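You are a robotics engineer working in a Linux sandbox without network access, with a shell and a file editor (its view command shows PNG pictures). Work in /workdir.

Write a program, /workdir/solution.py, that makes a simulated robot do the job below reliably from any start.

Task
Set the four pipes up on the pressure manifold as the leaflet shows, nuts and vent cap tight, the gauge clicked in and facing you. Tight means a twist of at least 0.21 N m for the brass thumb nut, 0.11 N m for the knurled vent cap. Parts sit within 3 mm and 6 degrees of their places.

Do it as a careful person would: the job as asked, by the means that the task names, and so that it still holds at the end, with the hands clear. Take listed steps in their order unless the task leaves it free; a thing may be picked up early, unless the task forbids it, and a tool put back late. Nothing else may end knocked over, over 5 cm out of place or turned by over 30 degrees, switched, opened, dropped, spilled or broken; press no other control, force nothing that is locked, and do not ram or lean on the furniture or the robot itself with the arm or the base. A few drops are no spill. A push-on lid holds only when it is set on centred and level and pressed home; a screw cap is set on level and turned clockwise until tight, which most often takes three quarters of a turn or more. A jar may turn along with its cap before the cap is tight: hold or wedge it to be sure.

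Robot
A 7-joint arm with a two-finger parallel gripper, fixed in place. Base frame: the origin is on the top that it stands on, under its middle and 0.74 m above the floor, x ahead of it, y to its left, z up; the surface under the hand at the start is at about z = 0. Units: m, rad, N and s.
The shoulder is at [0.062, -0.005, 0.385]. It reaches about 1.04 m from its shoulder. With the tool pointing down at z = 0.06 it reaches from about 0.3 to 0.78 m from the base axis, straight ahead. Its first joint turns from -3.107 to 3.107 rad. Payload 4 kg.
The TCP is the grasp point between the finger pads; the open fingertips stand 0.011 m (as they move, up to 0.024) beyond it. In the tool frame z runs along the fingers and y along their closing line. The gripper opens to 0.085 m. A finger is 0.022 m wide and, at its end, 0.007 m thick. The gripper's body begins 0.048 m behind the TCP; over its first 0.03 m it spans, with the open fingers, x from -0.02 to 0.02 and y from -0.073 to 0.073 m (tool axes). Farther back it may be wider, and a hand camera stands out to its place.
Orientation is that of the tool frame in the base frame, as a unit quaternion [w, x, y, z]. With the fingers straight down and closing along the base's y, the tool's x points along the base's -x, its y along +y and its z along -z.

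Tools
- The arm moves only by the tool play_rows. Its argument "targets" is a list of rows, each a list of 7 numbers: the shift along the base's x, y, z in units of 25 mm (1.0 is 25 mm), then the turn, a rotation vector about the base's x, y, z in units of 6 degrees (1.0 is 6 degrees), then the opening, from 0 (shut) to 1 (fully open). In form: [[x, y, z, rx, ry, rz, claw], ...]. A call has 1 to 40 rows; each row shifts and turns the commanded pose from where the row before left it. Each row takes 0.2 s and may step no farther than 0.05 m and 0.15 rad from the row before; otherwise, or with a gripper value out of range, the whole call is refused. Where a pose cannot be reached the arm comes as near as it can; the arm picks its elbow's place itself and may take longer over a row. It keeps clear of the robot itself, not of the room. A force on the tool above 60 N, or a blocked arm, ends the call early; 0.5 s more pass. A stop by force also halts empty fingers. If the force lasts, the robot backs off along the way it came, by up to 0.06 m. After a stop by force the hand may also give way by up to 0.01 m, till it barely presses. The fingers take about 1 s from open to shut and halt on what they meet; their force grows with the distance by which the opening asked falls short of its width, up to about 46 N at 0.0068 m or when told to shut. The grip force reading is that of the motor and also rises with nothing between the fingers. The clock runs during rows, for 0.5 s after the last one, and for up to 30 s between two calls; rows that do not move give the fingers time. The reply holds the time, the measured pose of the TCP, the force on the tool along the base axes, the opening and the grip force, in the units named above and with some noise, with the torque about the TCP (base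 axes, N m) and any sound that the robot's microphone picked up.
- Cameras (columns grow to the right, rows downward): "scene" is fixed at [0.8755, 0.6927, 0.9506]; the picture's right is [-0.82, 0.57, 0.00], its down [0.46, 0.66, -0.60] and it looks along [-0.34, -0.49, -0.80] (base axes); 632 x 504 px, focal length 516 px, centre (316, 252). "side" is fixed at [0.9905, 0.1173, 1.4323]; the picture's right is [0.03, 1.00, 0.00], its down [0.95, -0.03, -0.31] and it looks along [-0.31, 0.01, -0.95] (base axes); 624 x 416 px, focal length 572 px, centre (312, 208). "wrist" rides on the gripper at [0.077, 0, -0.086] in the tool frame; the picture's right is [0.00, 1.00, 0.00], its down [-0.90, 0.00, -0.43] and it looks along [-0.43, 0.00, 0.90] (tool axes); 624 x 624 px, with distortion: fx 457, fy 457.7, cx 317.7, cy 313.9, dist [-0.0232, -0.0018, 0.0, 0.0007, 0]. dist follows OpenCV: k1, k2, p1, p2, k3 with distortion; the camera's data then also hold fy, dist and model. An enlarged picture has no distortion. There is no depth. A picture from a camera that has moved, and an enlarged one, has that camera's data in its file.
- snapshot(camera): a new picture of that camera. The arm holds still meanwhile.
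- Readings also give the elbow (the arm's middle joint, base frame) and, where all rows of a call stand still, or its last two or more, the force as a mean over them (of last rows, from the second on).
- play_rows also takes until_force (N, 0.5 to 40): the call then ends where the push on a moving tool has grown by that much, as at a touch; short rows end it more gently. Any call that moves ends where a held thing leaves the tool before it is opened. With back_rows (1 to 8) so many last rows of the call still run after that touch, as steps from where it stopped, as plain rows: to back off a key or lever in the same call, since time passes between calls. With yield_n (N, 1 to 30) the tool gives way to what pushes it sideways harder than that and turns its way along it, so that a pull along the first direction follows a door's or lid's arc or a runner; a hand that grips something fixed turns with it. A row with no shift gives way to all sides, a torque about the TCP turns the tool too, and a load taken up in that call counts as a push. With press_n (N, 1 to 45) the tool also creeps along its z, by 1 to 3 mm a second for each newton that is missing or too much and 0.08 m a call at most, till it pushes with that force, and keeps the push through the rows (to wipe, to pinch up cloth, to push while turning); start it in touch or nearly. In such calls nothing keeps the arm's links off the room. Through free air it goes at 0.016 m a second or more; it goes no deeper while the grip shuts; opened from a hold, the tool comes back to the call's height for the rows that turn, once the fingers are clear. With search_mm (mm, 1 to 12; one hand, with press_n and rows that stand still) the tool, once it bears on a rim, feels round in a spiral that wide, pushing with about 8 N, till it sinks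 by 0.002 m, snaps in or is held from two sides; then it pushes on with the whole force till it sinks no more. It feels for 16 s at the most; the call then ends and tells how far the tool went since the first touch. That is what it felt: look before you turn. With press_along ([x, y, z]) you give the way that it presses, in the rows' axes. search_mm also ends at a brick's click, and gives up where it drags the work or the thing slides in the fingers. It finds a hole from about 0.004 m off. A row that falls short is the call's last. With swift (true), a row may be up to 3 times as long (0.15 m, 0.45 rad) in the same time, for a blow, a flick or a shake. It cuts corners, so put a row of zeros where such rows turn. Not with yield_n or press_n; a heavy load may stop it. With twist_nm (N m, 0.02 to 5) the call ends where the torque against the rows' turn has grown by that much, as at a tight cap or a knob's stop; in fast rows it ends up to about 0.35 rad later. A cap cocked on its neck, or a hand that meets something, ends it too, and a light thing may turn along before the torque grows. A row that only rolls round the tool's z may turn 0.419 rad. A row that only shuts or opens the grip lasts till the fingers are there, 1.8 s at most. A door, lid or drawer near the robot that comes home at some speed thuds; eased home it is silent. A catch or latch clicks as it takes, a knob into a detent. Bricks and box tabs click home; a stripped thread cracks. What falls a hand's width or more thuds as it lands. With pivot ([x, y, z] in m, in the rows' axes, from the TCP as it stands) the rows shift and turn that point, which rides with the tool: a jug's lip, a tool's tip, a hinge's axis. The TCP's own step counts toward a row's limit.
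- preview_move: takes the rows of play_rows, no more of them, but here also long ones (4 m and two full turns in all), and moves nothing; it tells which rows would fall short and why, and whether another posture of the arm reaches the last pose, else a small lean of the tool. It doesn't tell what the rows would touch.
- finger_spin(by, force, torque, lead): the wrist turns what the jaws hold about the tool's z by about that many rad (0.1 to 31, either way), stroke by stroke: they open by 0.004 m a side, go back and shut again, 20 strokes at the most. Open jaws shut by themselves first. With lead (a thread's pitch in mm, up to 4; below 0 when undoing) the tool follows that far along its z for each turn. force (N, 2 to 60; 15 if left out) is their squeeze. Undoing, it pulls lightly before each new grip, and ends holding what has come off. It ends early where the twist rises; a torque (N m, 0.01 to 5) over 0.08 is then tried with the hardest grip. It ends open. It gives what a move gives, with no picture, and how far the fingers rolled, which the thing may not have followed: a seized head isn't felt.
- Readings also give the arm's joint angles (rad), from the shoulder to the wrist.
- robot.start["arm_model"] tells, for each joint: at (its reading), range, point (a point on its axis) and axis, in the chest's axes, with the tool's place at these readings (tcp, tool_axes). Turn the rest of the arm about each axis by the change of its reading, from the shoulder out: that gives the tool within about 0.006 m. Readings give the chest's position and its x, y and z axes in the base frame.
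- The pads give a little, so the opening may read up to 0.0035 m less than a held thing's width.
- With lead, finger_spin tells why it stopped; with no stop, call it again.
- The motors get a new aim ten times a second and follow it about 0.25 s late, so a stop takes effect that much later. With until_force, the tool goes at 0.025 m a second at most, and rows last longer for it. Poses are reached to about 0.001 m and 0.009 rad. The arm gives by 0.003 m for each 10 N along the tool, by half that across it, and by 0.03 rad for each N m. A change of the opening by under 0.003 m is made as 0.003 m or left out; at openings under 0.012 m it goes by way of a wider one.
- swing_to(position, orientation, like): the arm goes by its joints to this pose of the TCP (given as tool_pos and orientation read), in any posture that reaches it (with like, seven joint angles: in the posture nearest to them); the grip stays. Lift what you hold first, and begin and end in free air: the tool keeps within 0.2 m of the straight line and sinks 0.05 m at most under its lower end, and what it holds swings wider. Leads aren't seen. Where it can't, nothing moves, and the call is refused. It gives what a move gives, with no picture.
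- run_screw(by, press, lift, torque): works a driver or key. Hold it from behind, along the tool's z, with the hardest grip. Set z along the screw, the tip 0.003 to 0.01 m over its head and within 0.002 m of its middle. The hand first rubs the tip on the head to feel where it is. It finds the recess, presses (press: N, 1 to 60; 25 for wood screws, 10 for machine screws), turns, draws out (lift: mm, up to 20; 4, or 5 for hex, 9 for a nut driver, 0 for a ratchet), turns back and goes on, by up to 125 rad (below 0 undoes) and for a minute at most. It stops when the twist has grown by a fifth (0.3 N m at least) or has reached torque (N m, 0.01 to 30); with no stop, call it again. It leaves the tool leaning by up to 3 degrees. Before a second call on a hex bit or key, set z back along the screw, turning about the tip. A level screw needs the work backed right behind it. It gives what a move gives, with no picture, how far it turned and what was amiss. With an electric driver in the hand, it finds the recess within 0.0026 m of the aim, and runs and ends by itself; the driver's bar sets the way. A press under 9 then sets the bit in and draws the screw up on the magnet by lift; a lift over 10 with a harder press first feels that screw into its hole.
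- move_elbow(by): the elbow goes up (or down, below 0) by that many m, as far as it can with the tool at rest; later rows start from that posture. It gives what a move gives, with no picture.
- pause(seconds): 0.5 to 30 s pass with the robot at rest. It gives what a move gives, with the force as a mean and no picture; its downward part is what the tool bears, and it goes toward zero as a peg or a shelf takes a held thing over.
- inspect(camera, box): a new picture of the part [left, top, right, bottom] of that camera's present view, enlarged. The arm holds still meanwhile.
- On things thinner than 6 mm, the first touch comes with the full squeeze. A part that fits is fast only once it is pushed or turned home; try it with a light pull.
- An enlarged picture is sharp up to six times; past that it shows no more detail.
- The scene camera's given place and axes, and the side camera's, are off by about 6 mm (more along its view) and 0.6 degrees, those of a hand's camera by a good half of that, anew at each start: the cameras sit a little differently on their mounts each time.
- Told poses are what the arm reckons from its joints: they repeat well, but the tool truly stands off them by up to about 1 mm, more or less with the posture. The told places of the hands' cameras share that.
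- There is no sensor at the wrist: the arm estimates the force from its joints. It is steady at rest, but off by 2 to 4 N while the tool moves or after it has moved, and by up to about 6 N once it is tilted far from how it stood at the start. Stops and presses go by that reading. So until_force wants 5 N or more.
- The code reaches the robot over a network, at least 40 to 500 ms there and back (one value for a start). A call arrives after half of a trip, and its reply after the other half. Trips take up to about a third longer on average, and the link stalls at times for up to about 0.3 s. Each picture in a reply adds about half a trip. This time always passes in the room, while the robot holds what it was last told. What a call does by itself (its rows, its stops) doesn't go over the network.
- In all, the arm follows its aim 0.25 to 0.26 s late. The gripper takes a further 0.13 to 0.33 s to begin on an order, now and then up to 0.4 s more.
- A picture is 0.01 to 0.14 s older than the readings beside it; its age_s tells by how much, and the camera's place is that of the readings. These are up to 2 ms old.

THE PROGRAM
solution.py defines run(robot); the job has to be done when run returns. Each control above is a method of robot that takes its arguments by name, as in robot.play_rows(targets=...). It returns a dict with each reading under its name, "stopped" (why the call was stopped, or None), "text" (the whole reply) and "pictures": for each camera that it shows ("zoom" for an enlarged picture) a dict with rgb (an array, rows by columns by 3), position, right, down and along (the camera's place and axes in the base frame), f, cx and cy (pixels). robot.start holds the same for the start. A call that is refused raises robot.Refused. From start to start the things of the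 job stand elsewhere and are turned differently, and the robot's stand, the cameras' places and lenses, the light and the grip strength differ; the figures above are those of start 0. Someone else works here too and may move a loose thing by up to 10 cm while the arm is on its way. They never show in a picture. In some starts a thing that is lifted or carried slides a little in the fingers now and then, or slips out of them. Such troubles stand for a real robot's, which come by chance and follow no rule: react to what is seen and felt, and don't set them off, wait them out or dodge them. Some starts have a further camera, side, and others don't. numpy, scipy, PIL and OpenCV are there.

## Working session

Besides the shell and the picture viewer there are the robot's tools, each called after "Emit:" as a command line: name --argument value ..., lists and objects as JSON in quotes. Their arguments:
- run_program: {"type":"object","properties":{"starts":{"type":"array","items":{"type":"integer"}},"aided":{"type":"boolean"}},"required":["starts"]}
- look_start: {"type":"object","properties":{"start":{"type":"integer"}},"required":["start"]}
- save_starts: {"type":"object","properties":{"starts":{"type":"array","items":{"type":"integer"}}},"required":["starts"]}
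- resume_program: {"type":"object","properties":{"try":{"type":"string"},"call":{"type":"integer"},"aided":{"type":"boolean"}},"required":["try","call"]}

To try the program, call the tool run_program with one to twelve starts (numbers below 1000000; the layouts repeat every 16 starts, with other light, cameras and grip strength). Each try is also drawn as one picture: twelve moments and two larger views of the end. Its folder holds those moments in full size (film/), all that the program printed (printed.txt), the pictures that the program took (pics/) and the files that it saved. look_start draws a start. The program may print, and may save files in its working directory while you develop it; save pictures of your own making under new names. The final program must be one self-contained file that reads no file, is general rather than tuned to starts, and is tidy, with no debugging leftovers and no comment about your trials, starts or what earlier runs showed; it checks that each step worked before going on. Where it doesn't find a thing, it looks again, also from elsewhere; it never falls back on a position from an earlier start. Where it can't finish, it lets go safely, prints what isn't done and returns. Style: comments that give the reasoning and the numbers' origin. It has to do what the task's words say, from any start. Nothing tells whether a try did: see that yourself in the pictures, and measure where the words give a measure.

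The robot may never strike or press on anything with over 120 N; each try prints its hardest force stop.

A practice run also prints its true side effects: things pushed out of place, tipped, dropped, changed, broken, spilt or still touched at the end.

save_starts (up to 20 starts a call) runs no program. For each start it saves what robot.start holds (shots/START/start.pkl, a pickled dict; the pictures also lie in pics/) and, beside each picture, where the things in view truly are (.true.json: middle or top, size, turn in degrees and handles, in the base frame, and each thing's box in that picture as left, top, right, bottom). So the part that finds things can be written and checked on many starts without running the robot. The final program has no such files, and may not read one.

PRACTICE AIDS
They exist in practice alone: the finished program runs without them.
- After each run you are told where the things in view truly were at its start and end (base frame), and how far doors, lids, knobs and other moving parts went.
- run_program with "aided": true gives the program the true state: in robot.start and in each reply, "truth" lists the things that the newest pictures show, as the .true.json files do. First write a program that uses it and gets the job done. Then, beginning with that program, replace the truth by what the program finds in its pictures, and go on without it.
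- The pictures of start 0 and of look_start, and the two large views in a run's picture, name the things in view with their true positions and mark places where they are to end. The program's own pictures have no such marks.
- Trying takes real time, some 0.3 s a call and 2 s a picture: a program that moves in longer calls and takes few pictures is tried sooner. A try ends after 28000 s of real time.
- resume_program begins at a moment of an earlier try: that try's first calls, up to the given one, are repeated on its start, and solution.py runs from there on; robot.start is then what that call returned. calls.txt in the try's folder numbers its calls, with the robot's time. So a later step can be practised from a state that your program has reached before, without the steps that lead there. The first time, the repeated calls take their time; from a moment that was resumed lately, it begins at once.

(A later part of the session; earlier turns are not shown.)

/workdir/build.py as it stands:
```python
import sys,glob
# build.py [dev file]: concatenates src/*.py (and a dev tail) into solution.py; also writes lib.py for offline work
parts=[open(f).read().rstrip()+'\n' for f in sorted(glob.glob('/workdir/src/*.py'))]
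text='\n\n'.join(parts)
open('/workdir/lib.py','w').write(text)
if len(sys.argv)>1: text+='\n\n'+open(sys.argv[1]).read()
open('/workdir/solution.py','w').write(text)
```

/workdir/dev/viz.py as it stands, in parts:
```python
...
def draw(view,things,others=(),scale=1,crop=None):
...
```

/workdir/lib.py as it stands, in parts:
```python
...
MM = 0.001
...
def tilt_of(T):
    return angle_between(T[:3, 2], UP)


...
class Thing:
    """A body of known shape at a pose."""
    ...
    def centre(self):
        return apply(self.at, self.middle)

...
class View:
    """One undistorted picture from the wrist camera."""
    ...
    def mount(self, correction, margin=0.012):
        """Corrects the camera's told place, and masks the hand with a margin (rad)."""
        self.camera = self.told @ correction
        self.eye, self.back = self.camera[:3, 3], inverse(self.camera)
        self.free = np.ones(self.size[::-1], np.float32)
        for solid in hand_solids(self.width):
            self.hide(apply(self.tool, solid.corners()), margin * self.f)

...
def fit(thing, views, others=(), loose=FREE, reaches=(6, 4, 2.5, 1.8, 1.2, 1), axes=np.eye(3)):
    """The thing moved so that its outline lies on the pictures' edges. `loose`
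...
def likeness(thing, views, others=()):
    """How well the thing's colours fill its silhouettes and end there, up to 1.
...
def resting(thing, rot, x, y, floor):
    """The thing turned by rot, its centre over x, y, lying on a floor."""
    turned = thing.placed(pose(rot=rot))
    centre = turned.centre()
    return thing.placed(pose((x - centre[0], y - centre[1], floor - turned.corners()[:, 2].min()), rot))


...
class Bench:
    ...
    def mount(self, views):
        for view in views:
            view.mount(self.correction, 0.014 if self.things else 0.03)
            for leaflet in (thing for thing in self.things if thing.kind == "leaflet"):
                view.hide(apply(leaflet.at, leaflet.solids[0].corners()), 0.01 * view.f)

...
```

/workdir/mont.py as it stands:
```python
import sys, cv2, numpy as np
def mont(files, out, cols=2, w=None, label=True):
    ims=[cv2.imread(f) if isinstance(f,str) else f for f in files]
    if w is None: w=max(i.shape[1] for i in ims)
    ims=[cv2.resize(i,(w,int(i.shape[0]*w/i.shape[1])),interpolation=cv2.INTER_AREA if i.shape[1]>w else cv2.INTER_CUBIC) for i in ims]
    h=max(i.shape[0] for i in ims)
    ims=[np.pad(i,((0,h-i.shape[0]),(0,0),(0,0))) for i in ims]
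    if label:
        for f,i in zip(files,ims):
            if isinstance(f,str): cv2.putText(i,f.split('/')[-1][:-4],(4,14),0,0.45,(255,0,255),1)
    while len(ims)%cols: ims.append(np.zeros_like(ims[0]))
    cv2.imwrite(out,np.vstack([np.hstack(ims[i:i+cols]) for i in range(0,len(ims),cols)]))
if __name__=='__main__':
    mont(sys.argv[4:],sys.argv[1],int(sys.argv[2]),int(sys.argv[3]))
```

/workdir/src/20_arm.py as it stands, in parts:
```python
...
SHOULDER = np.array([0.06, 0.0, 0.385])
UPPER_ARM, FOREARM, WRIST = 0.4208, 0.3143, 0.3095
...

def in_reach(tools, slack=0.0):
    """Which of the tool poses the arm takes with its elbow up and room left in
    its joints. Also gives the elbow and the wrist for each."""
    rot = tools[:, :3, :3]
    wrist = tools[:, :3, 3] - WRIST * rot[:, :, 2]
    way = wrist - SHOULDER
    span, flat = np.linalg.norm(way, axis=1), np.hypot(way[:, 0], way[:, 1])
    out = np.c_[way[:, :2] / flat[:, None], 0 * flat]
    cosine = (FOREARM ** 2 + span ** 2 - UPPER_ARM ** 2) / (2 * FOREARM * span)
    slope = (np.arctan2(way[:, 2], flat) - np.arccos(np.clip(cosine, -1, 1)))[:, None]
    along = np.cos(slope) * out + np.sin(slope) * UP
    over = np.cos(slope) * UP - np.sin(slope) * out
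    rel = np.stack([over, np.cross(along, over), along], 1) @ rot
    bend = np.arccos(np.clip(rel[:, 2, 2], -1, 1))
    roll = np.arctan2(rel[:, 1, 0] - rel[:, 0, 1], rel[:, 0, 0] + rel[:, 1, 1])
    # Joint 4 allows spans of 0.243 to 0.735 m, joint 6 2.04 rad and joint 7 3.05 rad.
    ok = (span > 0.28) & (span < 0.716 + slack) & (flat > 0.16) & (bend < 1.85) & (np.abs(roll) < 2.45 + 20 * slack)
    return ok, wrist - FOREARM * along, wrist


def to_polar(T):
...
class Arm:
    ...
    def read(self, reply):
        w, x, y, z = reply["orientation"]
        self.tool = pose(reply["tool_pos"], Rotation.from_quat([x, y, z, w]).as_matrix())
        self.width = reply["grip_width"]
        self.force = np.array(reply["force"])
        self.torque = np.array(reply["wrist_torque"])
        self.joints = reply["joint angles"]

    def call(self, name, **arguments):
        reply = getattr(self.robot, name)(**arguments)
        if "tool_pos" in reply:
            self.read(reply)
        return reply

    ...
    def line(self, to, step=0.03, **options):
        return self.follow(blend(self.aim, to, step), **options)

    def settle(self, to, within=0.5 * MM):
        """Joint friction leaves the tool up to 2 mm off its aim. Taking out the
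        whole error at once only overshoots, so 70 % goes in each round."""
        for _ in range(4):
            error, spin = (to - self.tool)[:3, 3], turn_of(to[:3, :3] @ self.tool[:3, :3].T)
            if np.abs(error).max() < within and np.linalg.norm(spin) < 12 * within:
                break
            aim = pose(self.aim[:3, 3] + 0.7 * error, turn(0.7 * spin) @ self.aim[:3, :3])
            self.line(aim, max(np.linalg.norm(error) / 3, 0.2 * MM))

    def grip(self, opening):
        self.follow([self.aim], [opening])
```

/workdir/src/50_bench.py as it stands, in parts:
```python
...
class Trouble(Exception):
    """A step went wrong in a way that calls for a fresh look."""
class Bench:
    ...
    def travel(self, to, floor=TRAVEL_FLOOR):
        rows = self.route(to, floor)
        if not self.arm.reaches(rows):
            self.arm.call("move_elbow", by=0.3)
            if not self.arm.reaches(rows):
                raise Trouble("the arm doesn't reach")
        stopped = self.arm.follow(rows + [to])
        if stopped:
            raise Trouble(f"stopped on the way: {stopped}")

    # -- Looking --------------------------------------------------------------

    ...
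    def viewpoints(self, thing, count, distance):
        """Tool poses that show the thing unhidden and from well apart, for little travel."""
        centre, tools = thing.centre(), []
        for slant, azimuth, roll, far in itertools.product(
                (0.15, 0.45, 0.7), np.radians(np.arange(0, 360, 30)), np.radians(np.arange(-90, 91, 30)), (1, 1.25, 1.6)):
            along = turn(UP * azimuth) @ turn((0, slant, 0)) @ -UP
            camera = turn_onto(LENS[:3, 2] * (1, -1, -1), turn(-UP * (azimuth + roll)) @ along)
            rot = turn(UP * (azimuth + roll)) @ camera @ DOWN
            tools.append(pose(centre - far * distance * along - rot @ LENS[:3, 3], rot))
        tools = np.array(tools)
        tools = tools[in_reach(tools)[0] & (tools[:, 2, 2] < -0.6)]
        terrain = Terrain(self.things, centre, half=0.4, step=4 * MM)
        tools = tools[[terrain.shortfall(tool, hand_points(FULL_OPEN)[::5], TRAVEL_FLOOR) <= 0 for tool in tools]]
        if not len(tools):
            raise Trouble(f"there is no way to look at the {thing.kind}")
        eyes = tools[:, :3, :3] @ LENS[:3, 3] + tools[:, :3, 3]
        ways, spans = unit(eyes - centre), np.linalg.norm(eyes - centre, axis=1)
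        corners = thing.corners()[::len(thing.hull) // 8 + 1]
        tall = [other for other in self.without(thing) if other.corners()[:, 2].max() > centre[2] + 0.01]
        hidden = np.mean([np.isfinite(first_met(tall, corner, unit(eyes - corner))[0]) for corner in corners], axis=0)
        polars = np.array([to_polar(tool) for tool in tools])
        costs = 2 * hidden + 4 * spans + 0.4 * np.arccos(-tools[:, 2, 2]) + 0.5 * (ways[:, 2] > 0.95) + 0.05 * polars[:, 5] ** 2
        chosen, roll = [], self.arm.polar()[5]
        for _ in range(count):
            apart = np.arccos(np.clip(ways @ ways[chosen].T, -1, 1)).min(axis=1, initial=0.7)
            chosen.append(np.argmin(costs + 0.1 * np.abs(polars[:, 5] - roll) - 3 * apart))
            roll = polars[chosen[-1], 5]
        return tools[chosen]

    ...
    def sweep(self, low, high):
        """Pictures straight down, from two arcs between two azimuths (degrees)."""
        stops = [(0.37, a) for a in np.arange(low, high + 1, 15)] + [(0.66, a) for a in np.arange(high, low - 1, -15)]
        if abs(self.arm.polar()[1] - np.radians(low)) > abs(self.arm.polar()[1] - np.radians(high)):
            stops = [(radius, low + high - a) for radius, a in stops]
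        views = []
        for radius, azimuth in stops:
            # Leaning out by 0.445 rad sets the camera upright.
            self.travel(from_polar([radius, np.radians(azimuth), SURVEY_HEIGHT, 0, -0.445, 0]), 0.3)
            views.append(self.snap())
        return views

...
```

```bash
cd /workdir && wc -l src/*.py solution.py && tail -5 runs/024_start4/calls.txt | cut -c1-300; ls runs/024_start4; python3 - <<'E'
import pickle,numpy as np
L=pickle.load(open('/workdir/runs/024_start4/log.pkl','rb'))['log']
for l in L: print(np.round(l['tool'][:3,3],2),np.round(l['q'],2))
E
```

```text
     9 src/00_head.py
   166 src/10_geom.py
   174 src/20_arm.py
   126 src/25_parts.py
    79 src/30_view.py
   145 src/35_fit.py
   175 src/40_search.py
    51 src/45_room.py
   162 src/50_bench.py
  1128 solution.py
  2215 total
68 57.0 s play_rows
69 57.0 s inspect
70 57.2 s preview_move
71 58.1 s move_elbow
72 58.2 s preview_move
calls.txt
film
film.png
log.pkl
pics
printed.txt
solution.py
[0.06 0.37 0.36] [ 1.22 -0.07 -0.32  2.19 -0.06  0.57  0.07]
[0.16 0.36 0.36] [ 1.08 -0.07 -0.21  2.19 -0.04  0.57  0.05]
[0.24 0.32 0.36] [ 0.94 -0.07 -0.09  2.2  -0.04  0.57  0.04]
[0.32 0.26 0.36] [ 0.8  -0.08  0.02  2.2   0.    0.57  0.01]
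[0.38 0.18 0.36] [ 0.67 -0.08  0.14  2.2   0.02  0.57 -0.01]
[0.42 0.1  0.36] [ 0.65 -0.09  0.37  2.21  0.06  0.57 -0.06]
[ 0.43 -0.    0.36] [ 0.5  -0.1   0.47  2.21  0.1   0.58 -0.1 ]
[ 0.42 -0.1   0.36] [ 0.36 -0.11  0.58  2.21  0.13  0.58 -0.12]
[ 0.38 -0.18  0.36] [ 0.22 -0.12  0.68  2.22  0.16  0.58 -0.16]
[ 0.32 -0.26  0.36] [ 0.12 -0.15  0.82  2.22  0.24  0.59 -0.24]
[ 0.24 -0.32  0.36] [-0.04 -0.17  0.9   2.22  0.3   0.59 -0.3 ]
[ 0.16 -0.36  0.36] [-0.19 -0.19  0.99  2.22  0.35  0.61 -0.35]
[ 0.06 -0.37  0.36] [-0.34 -0.22  1.06  2.22  0.44  0.63 -0.45]
[ 0.06 -0.66  0.36] [ 1.06 -0.71  2.25  1.34  0.74  0.93 -0.46]
[ 0.23 -0.64  0.36] [ 1.31 -0.72  2.22  1.34  0.78  0.95 -0.48]
[ 0.39 -0.57  0.36] [ 1.56 -0.74  2.18  1.34  0.81  0.97 -0.5 ]
[ 0.53 -0.47  0.36] [ 1.81 -0.75  2.14  1.34  0.84  0.99 -0.52]
[ 0.63 -0.33  0.36] [ 2.06 -0.76  2.12  1.35  0.88  0.99 -0.55]
[ 0.7  -0.17  0.36] [ 2.31 -0.77  2.09  1.35  0.9   1.   -0.56]
[0.72 0.   0.36] [ 2.56 -0.78  2.06  1.35  0.93  1.02 -0.57]
[0.7  0.17 0.36] [ 2.82 -0.8   2.03  1.34  0.96  1.04 -0.59]
[0.63 0.33 0.36] [ 3.07 -0.82  1.98  1.34  1.    1.07 -0.6 ]
```

```bash
cd /workdir
python3 - <<'E'
p='src/20_arm.py'; s=open(p).read()
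s=s.replace('''    # Joint 4 allows spans of 0.243 to 0.735 m, joint 6 2.04 rad and joint 7 3.05 rad.
    ok = (span > 0.28) & (span < 0.716 + slack) & (flat > 0.16) & (bend < 1.85) & (np.abs(roll) < 2.45 + 20 * slack)
    return ok, wrist - FOREARM * along, wrist
''','''    # Joint 4 allows spans of 0.243 to 0.735 m, joint 6 2.04 rad and joint 7 3.05 rad.
    # An upper arm that stands upright may tip over backward, where joint 1 runs out.
    forward = ((wrist - FOREARM * along - SHOULDER) * out).sum(axis=1)
    return (span > 0.27) & (span < 0.722) & (forward > 0.06) & (bend < 1.85) & (np.abs(roll) < 2.7)
''').replace("def in_reach(tools, slack=0.0):","def in_reach(tools):").replace("its joints. Also gives the elbow and the wrist for each.","its joints.")
s=s.replace('''            self.line(aim, max(np.linalg.norm(error) / 3, 0.2 * MM))
''','''            self.line(aim, max(np.linalg.norm(error) / 3, 0.2 * MM))
        self.aim = to

    def square_up(self):
        """Swinging about, the elbow drifts sideways. Kept up, it clears the
        table, and the arm's errors are much the same each time."""
        if abs(self.joints[2]) > 0.3:
            self.call("move_elbow", by=0.3)
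        self.aim = self.tool
''')
open(p,'w').write(s)
p='src/50_bench.py'; s=open(p).read()
s=s.replace("in_reach(tools)[0]","in_reach(tools)")
s=s.replace('''            raise Trouble(f"stopped on the way: {stopped}")
''','''            raise Trouble(f"stopped on the way: {stopped}")
        self.arm.square_up()
''')
s=s.replace("stops = [(0.37, a) for","stops = [(0.44, -0.25, a) for").replace("[(0.66, a) for","[(0.66, -0.445, a) for").replace("(radius, low + high - a) for radius, a in stops","(radius, lean, low + high - a) for radius, lean, a in stops").replace("for radius, azimuth in stops","for radius, lean, azimuth in stops").replace("SURVEY_HEIGHT, 0, -0.445, 0]","SURVEY_HEIGHT, 0, lean, 0]")
s=s.replace('''        self.arm.call("move_elbow", by=0.3)
        views = self.sweep''','''        self.arm.square_up()
        views = self.sweep''')
open(p,'w').write(s)
E
python3 build.py dev/survey1.py && python3 -c "import solution"
```

```text
(no output)
```

Emit:
run_program --starts '[4]' --aided true

```text
start 4: the program ran to its end; ended at 272 s after 252 calls; force stops 0; side effects: none; picture: runs/025_start4/film.png
truly, at the start (base frame, m): pressure manifold middle [0.525, 0.227, 0.077], turned 87.0 degrees; flat gasket middle [0.605, -0.035, 0.022], turned 90.0 degrees; blue test pipe middle [0.358, -0.212, 0.053], turned 87.0 degrees; brass stopper middle [0.653, 0.18, 0.02], turned -59.0 degrees; flat gasket middle [0.535, -0.035, 0.022], turned 90.0 degrees; green test pipe middle [0.57, 0.042, 0.045], turned 158.0 degrees; brass stopper middle [0.516, -0.095, 0.028], turned -117.0 degrees; flat gasket middle [0.465, -0.035, 0.022], turned 90.0 degrees; black test pipe middle [0.56, -0.288, 0.045], turned -92.0 degrees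; brass stopper middle [0.453, -0.158, 0.028], turned 109.0 degrees; flat gasket middle [0.395, -0.035, 0.022], turned 90.0 degrees; yellow test pipe middle [0.304, -0.23, 0.045], turned -174.0 degrees; brass stopper middle [0.41, -0.274, 0.016], turned -26.0 degrees; clamp yoke middle [0.5, 0.445, 0.025], turned 180.0 degrees; brass thumb nut middle [0.335, 0.534, 0.008], turned -131.0 degrees; brass thumb nut middle [0.54, 0.497, 0.016], turned -72.0 degrees
truly, at the end (base frame, m): pressure manifold middle [0.525, 0.227, 0.077], turned 87.0 degrees; flat gasket middle [0.605, -0.035, 0.022], turned 90.0 degrees; blue test pipe middle [0.358, -0.212, 0.053], turned 87.0 degrees; brass stopper middle [0.653, 0.18, 0.02], turned -59.0 degrees; flat gasket middle [0.535, -0.035, 0.022], turned 90.0 degrees; green test pipe middle [0.57, 0.042, 0.045], turned 158.0 degrees; brass stopper middle [0.516, -0.095, 0.028], turned -117.0 degrees; flat gasket middle [0.465, -0.035, 0.022], turned 90.0 degrees; black test pipe middle [0.56, -0.288, 0.045], turned -92.0 degrees; brass stopper middle [0.453, -0.158, 0.028], turned 109.0 degrees; flat gasket middle [0.395, -0.035, 0.022], turned 90.0 degrees; yellow test pipe middle [0.304, -0.23, 0.045], turned -174.0 degrees; brass stopper middle [0.41, -0.274, 0.016], turned -26.0 degrees; clamp yoke middle [0.5, 0.445, 0.025], turned 180.0 degrees; brass thumb nut middle [0.335, 0.534, 0.008], turned -131.0 degrees; brass thumb nut middle [0.54, 0.497, 0.016], turned -72.0 degrees
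corr [ 1.6   1.47 -0.06] [ 0.05 -0.04 -0.41] [5.260e+02 2.272e+02 2.000e-01] ['manifold', 'leaflet']
yoke [([501, 446, 25], 0, 1.0, 0.6)]
gauge [([421, 637, 13], 87, 0.94, 0.5)]
blue pipe [([359, -212, 52], 0, 0.93, 0.57)]
green pipe [([571, 42, 44], 0, 0.95, 0.58)]
black pipe [([561, -287, 46], 0, 0.69, 0.47)]
yellow pipe [([305, -230, 45], 0, 0.91, 0.53)]
stopper [([654, 181, 19], 2, 0.94, 0.51), ([454, -158, 27], 2, 0.96, 0.48), ([517, -94, 26], 3, 0.96, 0.46), ([411, -274, 14], 142, 0.84, 0.37)]
nut [([335, 534, 7], 10, 0.93, 0.44), ([541, 498, 14], 6, 0.92, 0.37)]
gasket [([536, -34, 21], 1, 0.96, 0.72), ([396, -34, 21], 1, 0.95, 0.72), ([606, -34, 22], 1, 0.96, 0.71), ([466, -34, 21], 1, 0.94, 0.67)]
cap [([459, 572, 15], 177, 0.98, 0.44)]
clock 271.7
```

```bash
cd /workdir && cat >> dev/viz.py <<'E'
import pickle
def load(run):
    D=pickle.load(open('/workdir/runs/%s/log.pkl'%run,'rb')); V=[]
    for l in D['log']:
        v=View(l['pic'],l['tool'],l['w'],l['white']); v.mount(D['corr'],0.014); v.tag=l['tag']; V.append(v)
    return V,[Thing(k,a) for k,a in D['things']],D
E
cat > /tmp/t8.py <<'E'
import sys; sys.path[:0]=['/workdir','/workdir/dev']
from viz import *
V,K,D=load(sys.argv[1]); ims=[]
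for k in map(int,sys.argv[2:]):
    t=K[k]; Z=[v for v in V if v.tag==k and v.f>460]; O=[o for o in K if o is not t]
    if t.kind=='cap': t=resting(t,np.eye(3),*t.centre()[:2],0.008)
    t=fit(t,Z,O,reaches=(4,2.5,1.8,1.2,1,0.7))
    print(k,t.kind,np.round(t.centre()*1e3,1),round(np.degrees(tilt_of(t.at)),1),round(t.support,2),round(likeness(t,Z,O),2))
    for v in Z: ims.append(draw(v,[t],O,1.5,(t.centre(),t.radius*1.05)))
mont(ims,'/workdir/dbg/a.png',4,450)
E
python3 /tmp/t8.py 025_start4 9 11 12 14 18 3
```

```text
9 stopper [ 453.5 -158.2   26.5] 2.2 0.69 0.95
11 stopper [ 410.6 -273.3   15.8] 138.5 0.61 0.94
12 nut [335.8 534.7   7.5] 4.2 0.72 0.95
14 gasket [535.7 -34.9  21.3] 0.2 0.89 0.95
18 cap [458.4 570.4  17.7] 1.2 0.74 0.98
3 gauge [420.7 635.7  13.5] 87.3 0.7 0.97
```

View /workdir/dbg/a.png

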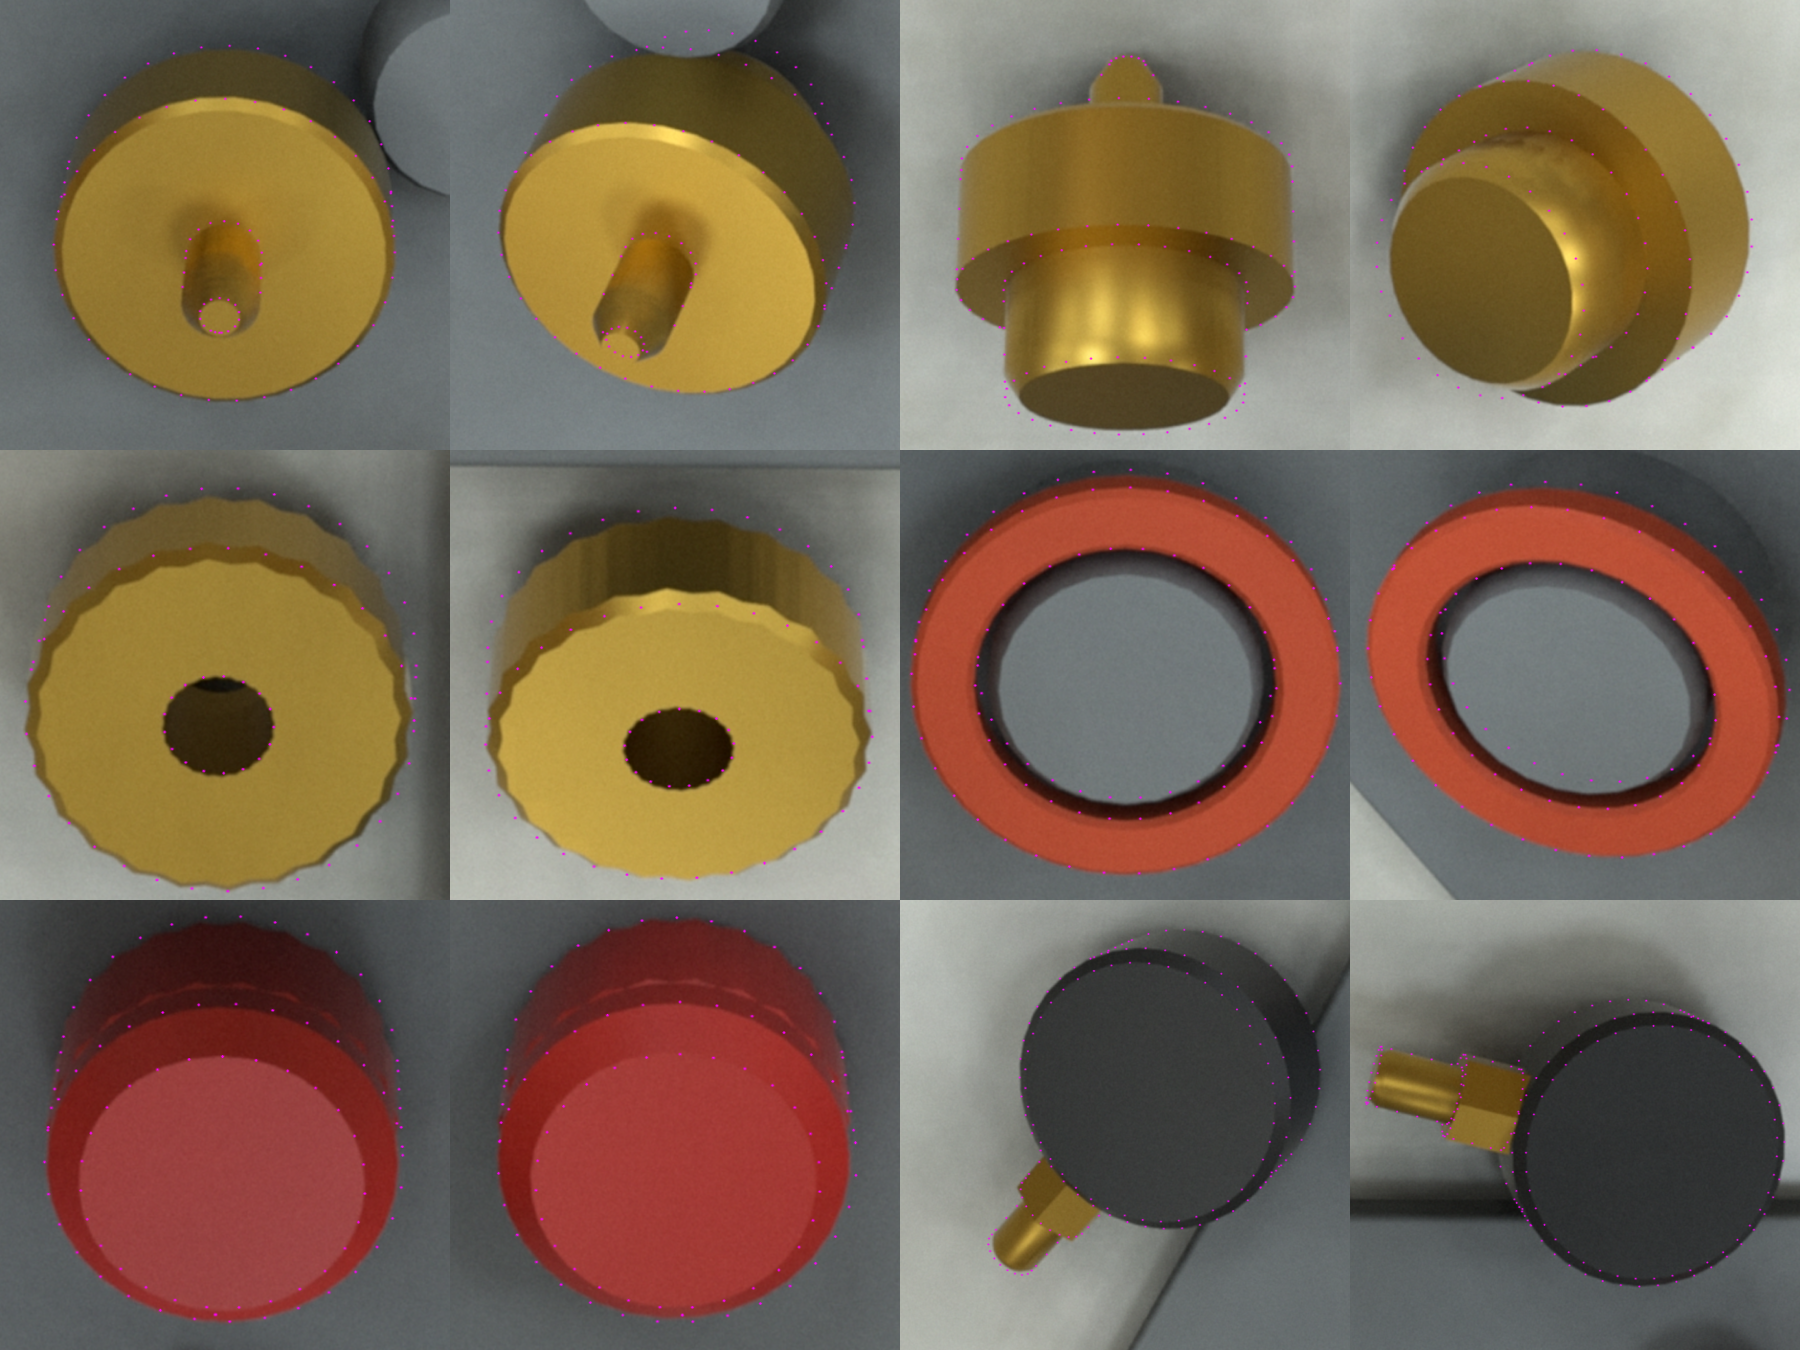

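Emit:
run_program --starts '[0,2,13]' --aided true

```text
start 0: the program ran to its end; ended at 285 s after 255 calls; force stops 0; side effects: none; picture: runs/026_start0/film.png
truly, at the start (base frame, m): pressure manifold middle [0.507, 0.24, 0.077], turned 90.0 degrees; flat gasket middle [0.605, 0.015, 0.022], turned 90.0 degrees; blue test pipe middle [0.41, -0.096, 0.053], turned 16.0 degrees; brass stopper middle [0.648, -0.236, 0.02], turned 160.0 degrees; flat gasket middle [0.535, 0.015, 0.022], turned 90.0 degrees; green test pipe middle [0.429, -0.226, 0.045], turned 55.0 degrees; brass stopper middle [0.535, -0.06, 0.028], turned 90.0 degrees; flat gasket middle [0.465, 0.015, 0.022], turned 90.0 degrees; black test pipe middle [0.514, -0.256, 0.045], turned 76.0 degrees; brass stopper middle [0.473, -0.11, 0.028], turned 39.0 degrees; flat gasket middle [0.395, 0.015, 0.022], turned 90.0 degrees; yellow test pipe middle [0.289, -0.096, 0.015], turned 92.0 degrees; brass stopper middle [0.616, 0.118, 0.02], turned -135.0 degrees; clamp yoke middle [0.526, 0.494, 0.025], turned -178.0 degrees; brass thumb nut middle [0.534, 0.412, 0.008], turned -18.0 degrees; brass thumb nut middle [0.53, 0.545, 0.016], turned -176.0 degrees
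truly, at the end (base frame, m): pressure manifold middle [0.507, 0.24, 0.077], turned 90.0 degrees; flat gasket middle [0.605, 0.015, 0.022], turned 90.0 degrees; blue test pipe middle [0.41, -0.096, 0.053], turned 16.0 degrees; brass stopper middle [0.648, -0.236, 0.02], turned 160.0 degrees; flat gasket middle [0.535, 0.015, 0.022], turned 90.0 degrees; green test pipe middle [0.429, -0.226, 0.045], turned 55.0 degrees; brass stopper middle [0.535, -0.06, 0.028], turned 90.0 degrees; flat gasket middle [0.465, 0.015, 0.022], turned 90.0 degrees; black test pipe middle [0.514, -0.256, 0.045], turned 76.0 degrees; brass stopper middle [0.473, -0.11, 0.028], turned 39.0 degrees; flat gasket middle [0.395, 0.015, 0.022], turned 90.0 degrees; yellow test pipe middle [0.289, -0.096, 0.015], turned 92.0 degrees; brass stopper middle [0.616, 0.118, 0.02], turned -135.0 degrees; clamp yoke middle [0.526, 0.494, 0.025], turned -178.0 degrees; brass thumb nut middle [0.534, 0.412, 0.008], turned -18.0 degrees; brass thumb nut middle [0.53, 0.545, 0.016], turned -176.0 degrees
corr [1.79 2.12 2.6 ] [-0.22  0.1   0.21] [5.070e+02 2.393e+02 5.000e-01] ['manifold', 'leaflet']
yoke [([526, 493, 25], 0, 1.0, 0.7)]
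gauge [([395, 603, 18], 90, 0.93, 0.5)]
blue pipe [([410, -96, 52], 0, 0.99, 0.8)]
green pipe [([429, -227, 45], 0, 0.98, 0.76)]
black pipe [([514, -256, 44], 0, 0.85, 0.76)]
yellow pipe [([289, -96, 14], 90, 0.99, 0.68)]
stopper [([647, -236, 19], 0, 0.96, 0.7), ([616, 118, 20], 1, 0.96, 0.66), ([473, -110, 27], 4, 0.95, 0.5), ([535, -61, 26], 2, 0.96, 0.49)]
nut [([533, 412, 8], 7, 0.93, 0.65), ([532, 544, 16], 6, 0.94, 0.43)]
gasket [([535, 15, 21], 0, 0.96, 0.7), ([605, 15, 22], 0, 0.96, 0.69), ([395, 15, 21], 0, 0.96, 0.66), ([465, 15, 21], 0, 0.95, 0.64)]
cap [([540, 599, 18], 1, 0.99, 0.72)]
clock 284.3

start 2: the program ran to its end; ended at 264 s after 254 calls; force stops 0; side effects: none; picture: runs/026_start2/film.png
truly, at the start (base frame, m): pressure manifold middle [0.523, 0.17, 0.077], turned 135.0 degrees; flat gasket middle [0.771, 0.085, 0.022], turned 135.0 degrees; blue test pipe middle [0.848, 0.053, 0.053], turned -16.0 degrees; brass stopper middle [0.722, 0.203, 0.02], turned 117.0 degrees; flat gasket middle [0.721, 0.036, 0.022], turned 135.0 degrees; green test pipe middle [0.947, -0.126, 0.045], turned 154.0 degrees; brass stopper middle [0.774, -0.017, 0.028], turned 135.0 degrees; flat gasket middle [0.672, -0.014, 0.022], turned 135.0 degrees; black test pipe middle [0.646, 0.265, 0.045], turned -41.0 degrees; brass stopper middle [0.747, -0.081, 0.028], turned 48.0 degrees; flat gasket middle [0.622, -0.063, 0.022], turned 135.0 degrees; yellow test pipe middle [0.752, -0.254, 0.045], turned 140.0 degrees; brass stopper middle [0.85, -0.226, 0.02], turned -167.0 degrees; clamp yoke middle [0.347, 0.359, 0.025], turned -135.0 degrees; brass thumb nut middle [0.514, 0.324, 0.008], turned -20.0 degrees; brass thumb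 nut middle [0.297, 0.446, 0.017], turned -171.0 degrees
truly, at the end (base frame, m): pressure manifold middle [0.523, 0.17, 0.077], turned 135.0 degrees; flat gasket middle [0.771, 0.085, 0.022], turned 135.0 degrees; blue test pipe middle [0.848, 0.053, 0.053], turned -16.0 degrees; brass stopper middle [0.722, 0.203, 0.02], turned 117.0 degrees; flat gasket middle [0.721, 0.036, 0.022], turned 135.0 degrees; green test pipe middle [0.947, -0.126, 0.045], turned 154.0 degrees; brass stopper middle [0.774, -0.017, 0.028], turned 135.0 degrees; flat gasket middle [0.672, -0.014, 0.022], turned 135.0 degrees; black test pipe middle [0.646, 0.265, 0.045], turned -41.0 degrees; brass stopper middle [0.747, -0.081, 0.028], turned 48.0 degrees; flat gasket middle [0.622, -0.063, 0.022], turned 135.0 degrees; yellow test pipe middle [0.752, -0.254, 0.045], turned 140.0 degrees; brass stopper middle [0.85, -0.226, 0.02], turned -167.0 degrees; clamp yoke middle [0.347, 0.359, 0.025], turned -135.0 degrees; brass thumb nut middle [0.514, 0.324, 0.008], turned -20.0 degrees; brass thumb nut middle [0.297, 0.446, 0.017], turned -171.0 degrees
corr [3.04 1.45 0.86] [-0.01  0.56  0.13] [524.3 169.8   0.9] ['manifold', 'leaflet']
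yoke [([348, 359, 25], 0, 1.0, 0.7)]
gauge [([322, 583, 16], 84, 0.96, 0.61)]
blue pipe [([849, 54, 54], 0, 0.97, 0.75)]
green pipe [([949, -126, 45], 0, 0.97, 0.75)]
black pipe [([648, 265, 45], 0, 0.83, 0.7)]
yellow pipe [([754, -255, 45], 0, 0.95, 0.71)]
stopper [([724, 203, 20], 0, 0.96, 0.64), ([852, -226, 19], 10, 0.97, 0.5), ([777, -18, 27], 2, 0.96, 0.49), ([749, -81, 27], 1, 0.96, 0.49)]
nut [([514, 324, 8], 6, 0.93, 0.65), ([297, 447, 16], 12, 0.95, 0.42)]
gasket [([624, -64, 22], 0, 0.96, 0.71), ([673, -14, 22], 0, 0.97, 0.69), ([723, 36, 22], 0, 0.96, 0.69), ([772, 85, 22], 0, 0.95, 0.65)]
cap [([244, 386, 18], 1, 0.99, 0.67)]
clock 263.8

start 13: the program ran to its end; ended at 346 s after 252 calls; force stops 0; side effects: none; picture: runs/026_start13/film.png
truly, at the start (base frame, m): pressure manifold middle [0.506, 0.133, 0.077], turned 92.0 degrees; flat gasket middle [0.605, -0.135, 0.022], turned 90.0 degrees; blue test pipe middle [0.39, -0.219, 0.053], turned -114.0 degrees; brass stopper middle [0.635, -0.185, 0.028], turned 93.0 degrees; flat gasket middle [0.535, -0.135, 0.022], turned 90.0 degrees; green test pipe middle [0.517, -0.407, 0.045], turned -76.0 degrees; brass stopper middle [0.535, -0.21, 0.028], turned 90.0 degrees; flat gasket middle [0.465, -0.135, 0.022], turned 90.0 degrees; black test pipe middle [0.637, 0.084, 0.045], turned -109.0 degrees; brass stopper middle [0.503, -0.265, 0.028], turned 96.0 degrees; flat gasket middle [0.395, -0.135, 0.022], turned 90.0 degrees; yellow test pipe middle [0.353, -0.378, 0.045], turned -140.0 degrees; brass stopper middle [0.598, -0.04, 0.02], turned 97.0 degrees; clamp yoke middle [0.5, 0.345, 0.025], turned 180.0 degrees; brass thumb nut middle [0.48, 0.522, 0.013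], turned 6.0 degrees; brass thumb nut middle [0.535, 0.404, 0.016], turned -49.0 degrees
truly, at the end (base frame, m): pressure manifold middle [0.506, 0.133, 0.077], turned 92.0 degrees; flat gasket middle [0.605, -0.135, 0.022], turned 90.0 degrees; blue test pipe middle [0.39, -0.219, 0.053], turned -114.0 degrees; brass stopper middle [0.635, -0.185, 0.028], turned 93.0 degrees; flat gasket middle [0.535, -0.135, 0.022], turned 90.0 degrees; green test pipe middle [0.517, -0.407, 0.045], turned -76.0 degrees; brass stopper middle [0.535, -0.21, 0.028], turned 90.0 degrees; flat gasket middle [0.465, -0.135, 0.022], turned 90.0 degrees; black test pipe middle [0.637, 0.084, 0.045], turned -109.0 degrees; brass stopper middle [0.503, -0.265, 0.028], turned 96.0 degrees; flat gasket middle [0.395, -0.135, 0.022], turned 90.0 degrees; yellow test pipe middle [0.353, -0.378, 0.045], turned -140.0 degrees; brass stopper middle [0.598, -0.04, 0.02], turned 97.0 degrees; clamp yoke middle [0.5, 0.345, 0.025], turned 180.0 degrees; brass thumb nut middle [0.48, 0.522, 0.013], turned 6.0 degrees; brass thumb nut middle [0.535, 0.404, 0.016], turned -49.0 degrees
corr [-2.4   0.12 -3.65] [ 0.2  -0.11  0.25] [505.8 133.8   1.1] ['manifold', 'leaflet']
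yoke [([500, 345, 25], 0, 1.0, 0.71)]
gauge [([371, 482, 18], 89, 0.96, 0.63)]
blue pipe [([389, -219, 53], 0, 0.98, 0.8)]
green pipe [([516, -407, 45], 0, 0.96, 0.79)]
black pipe [([637, 85, 45], 0, 0.69, 0.82)]
yellow pipe [([352, -378, 45], 0, 0.95, 0.75)]
stopper [([598, -40, 20], 0, 0.96, 0.69), ([635, -185, 27], 0, 0.96, 0.57), ([535, -210, 28], 0, 0.96, 0.48), ([503, -266, 28], 2, 0.96, 0.48)]
nut [([480, 522, 13], 52, 0.89, 0.57), ([535, 403, 15], 10, 0.92, 0.42)]
gasket [([535, -135, 22], 0, 0.97, 0.68), ([465, -135, 22], 0, 0.96, 0.65), ([605, -135, 22], 0, 0.97, 0.64), ([395, -135, 22], 1, 0.96, 0.64)]
cap [([482, 457, 18], 1, 0.98, 0.69)]
clock 344.8
```

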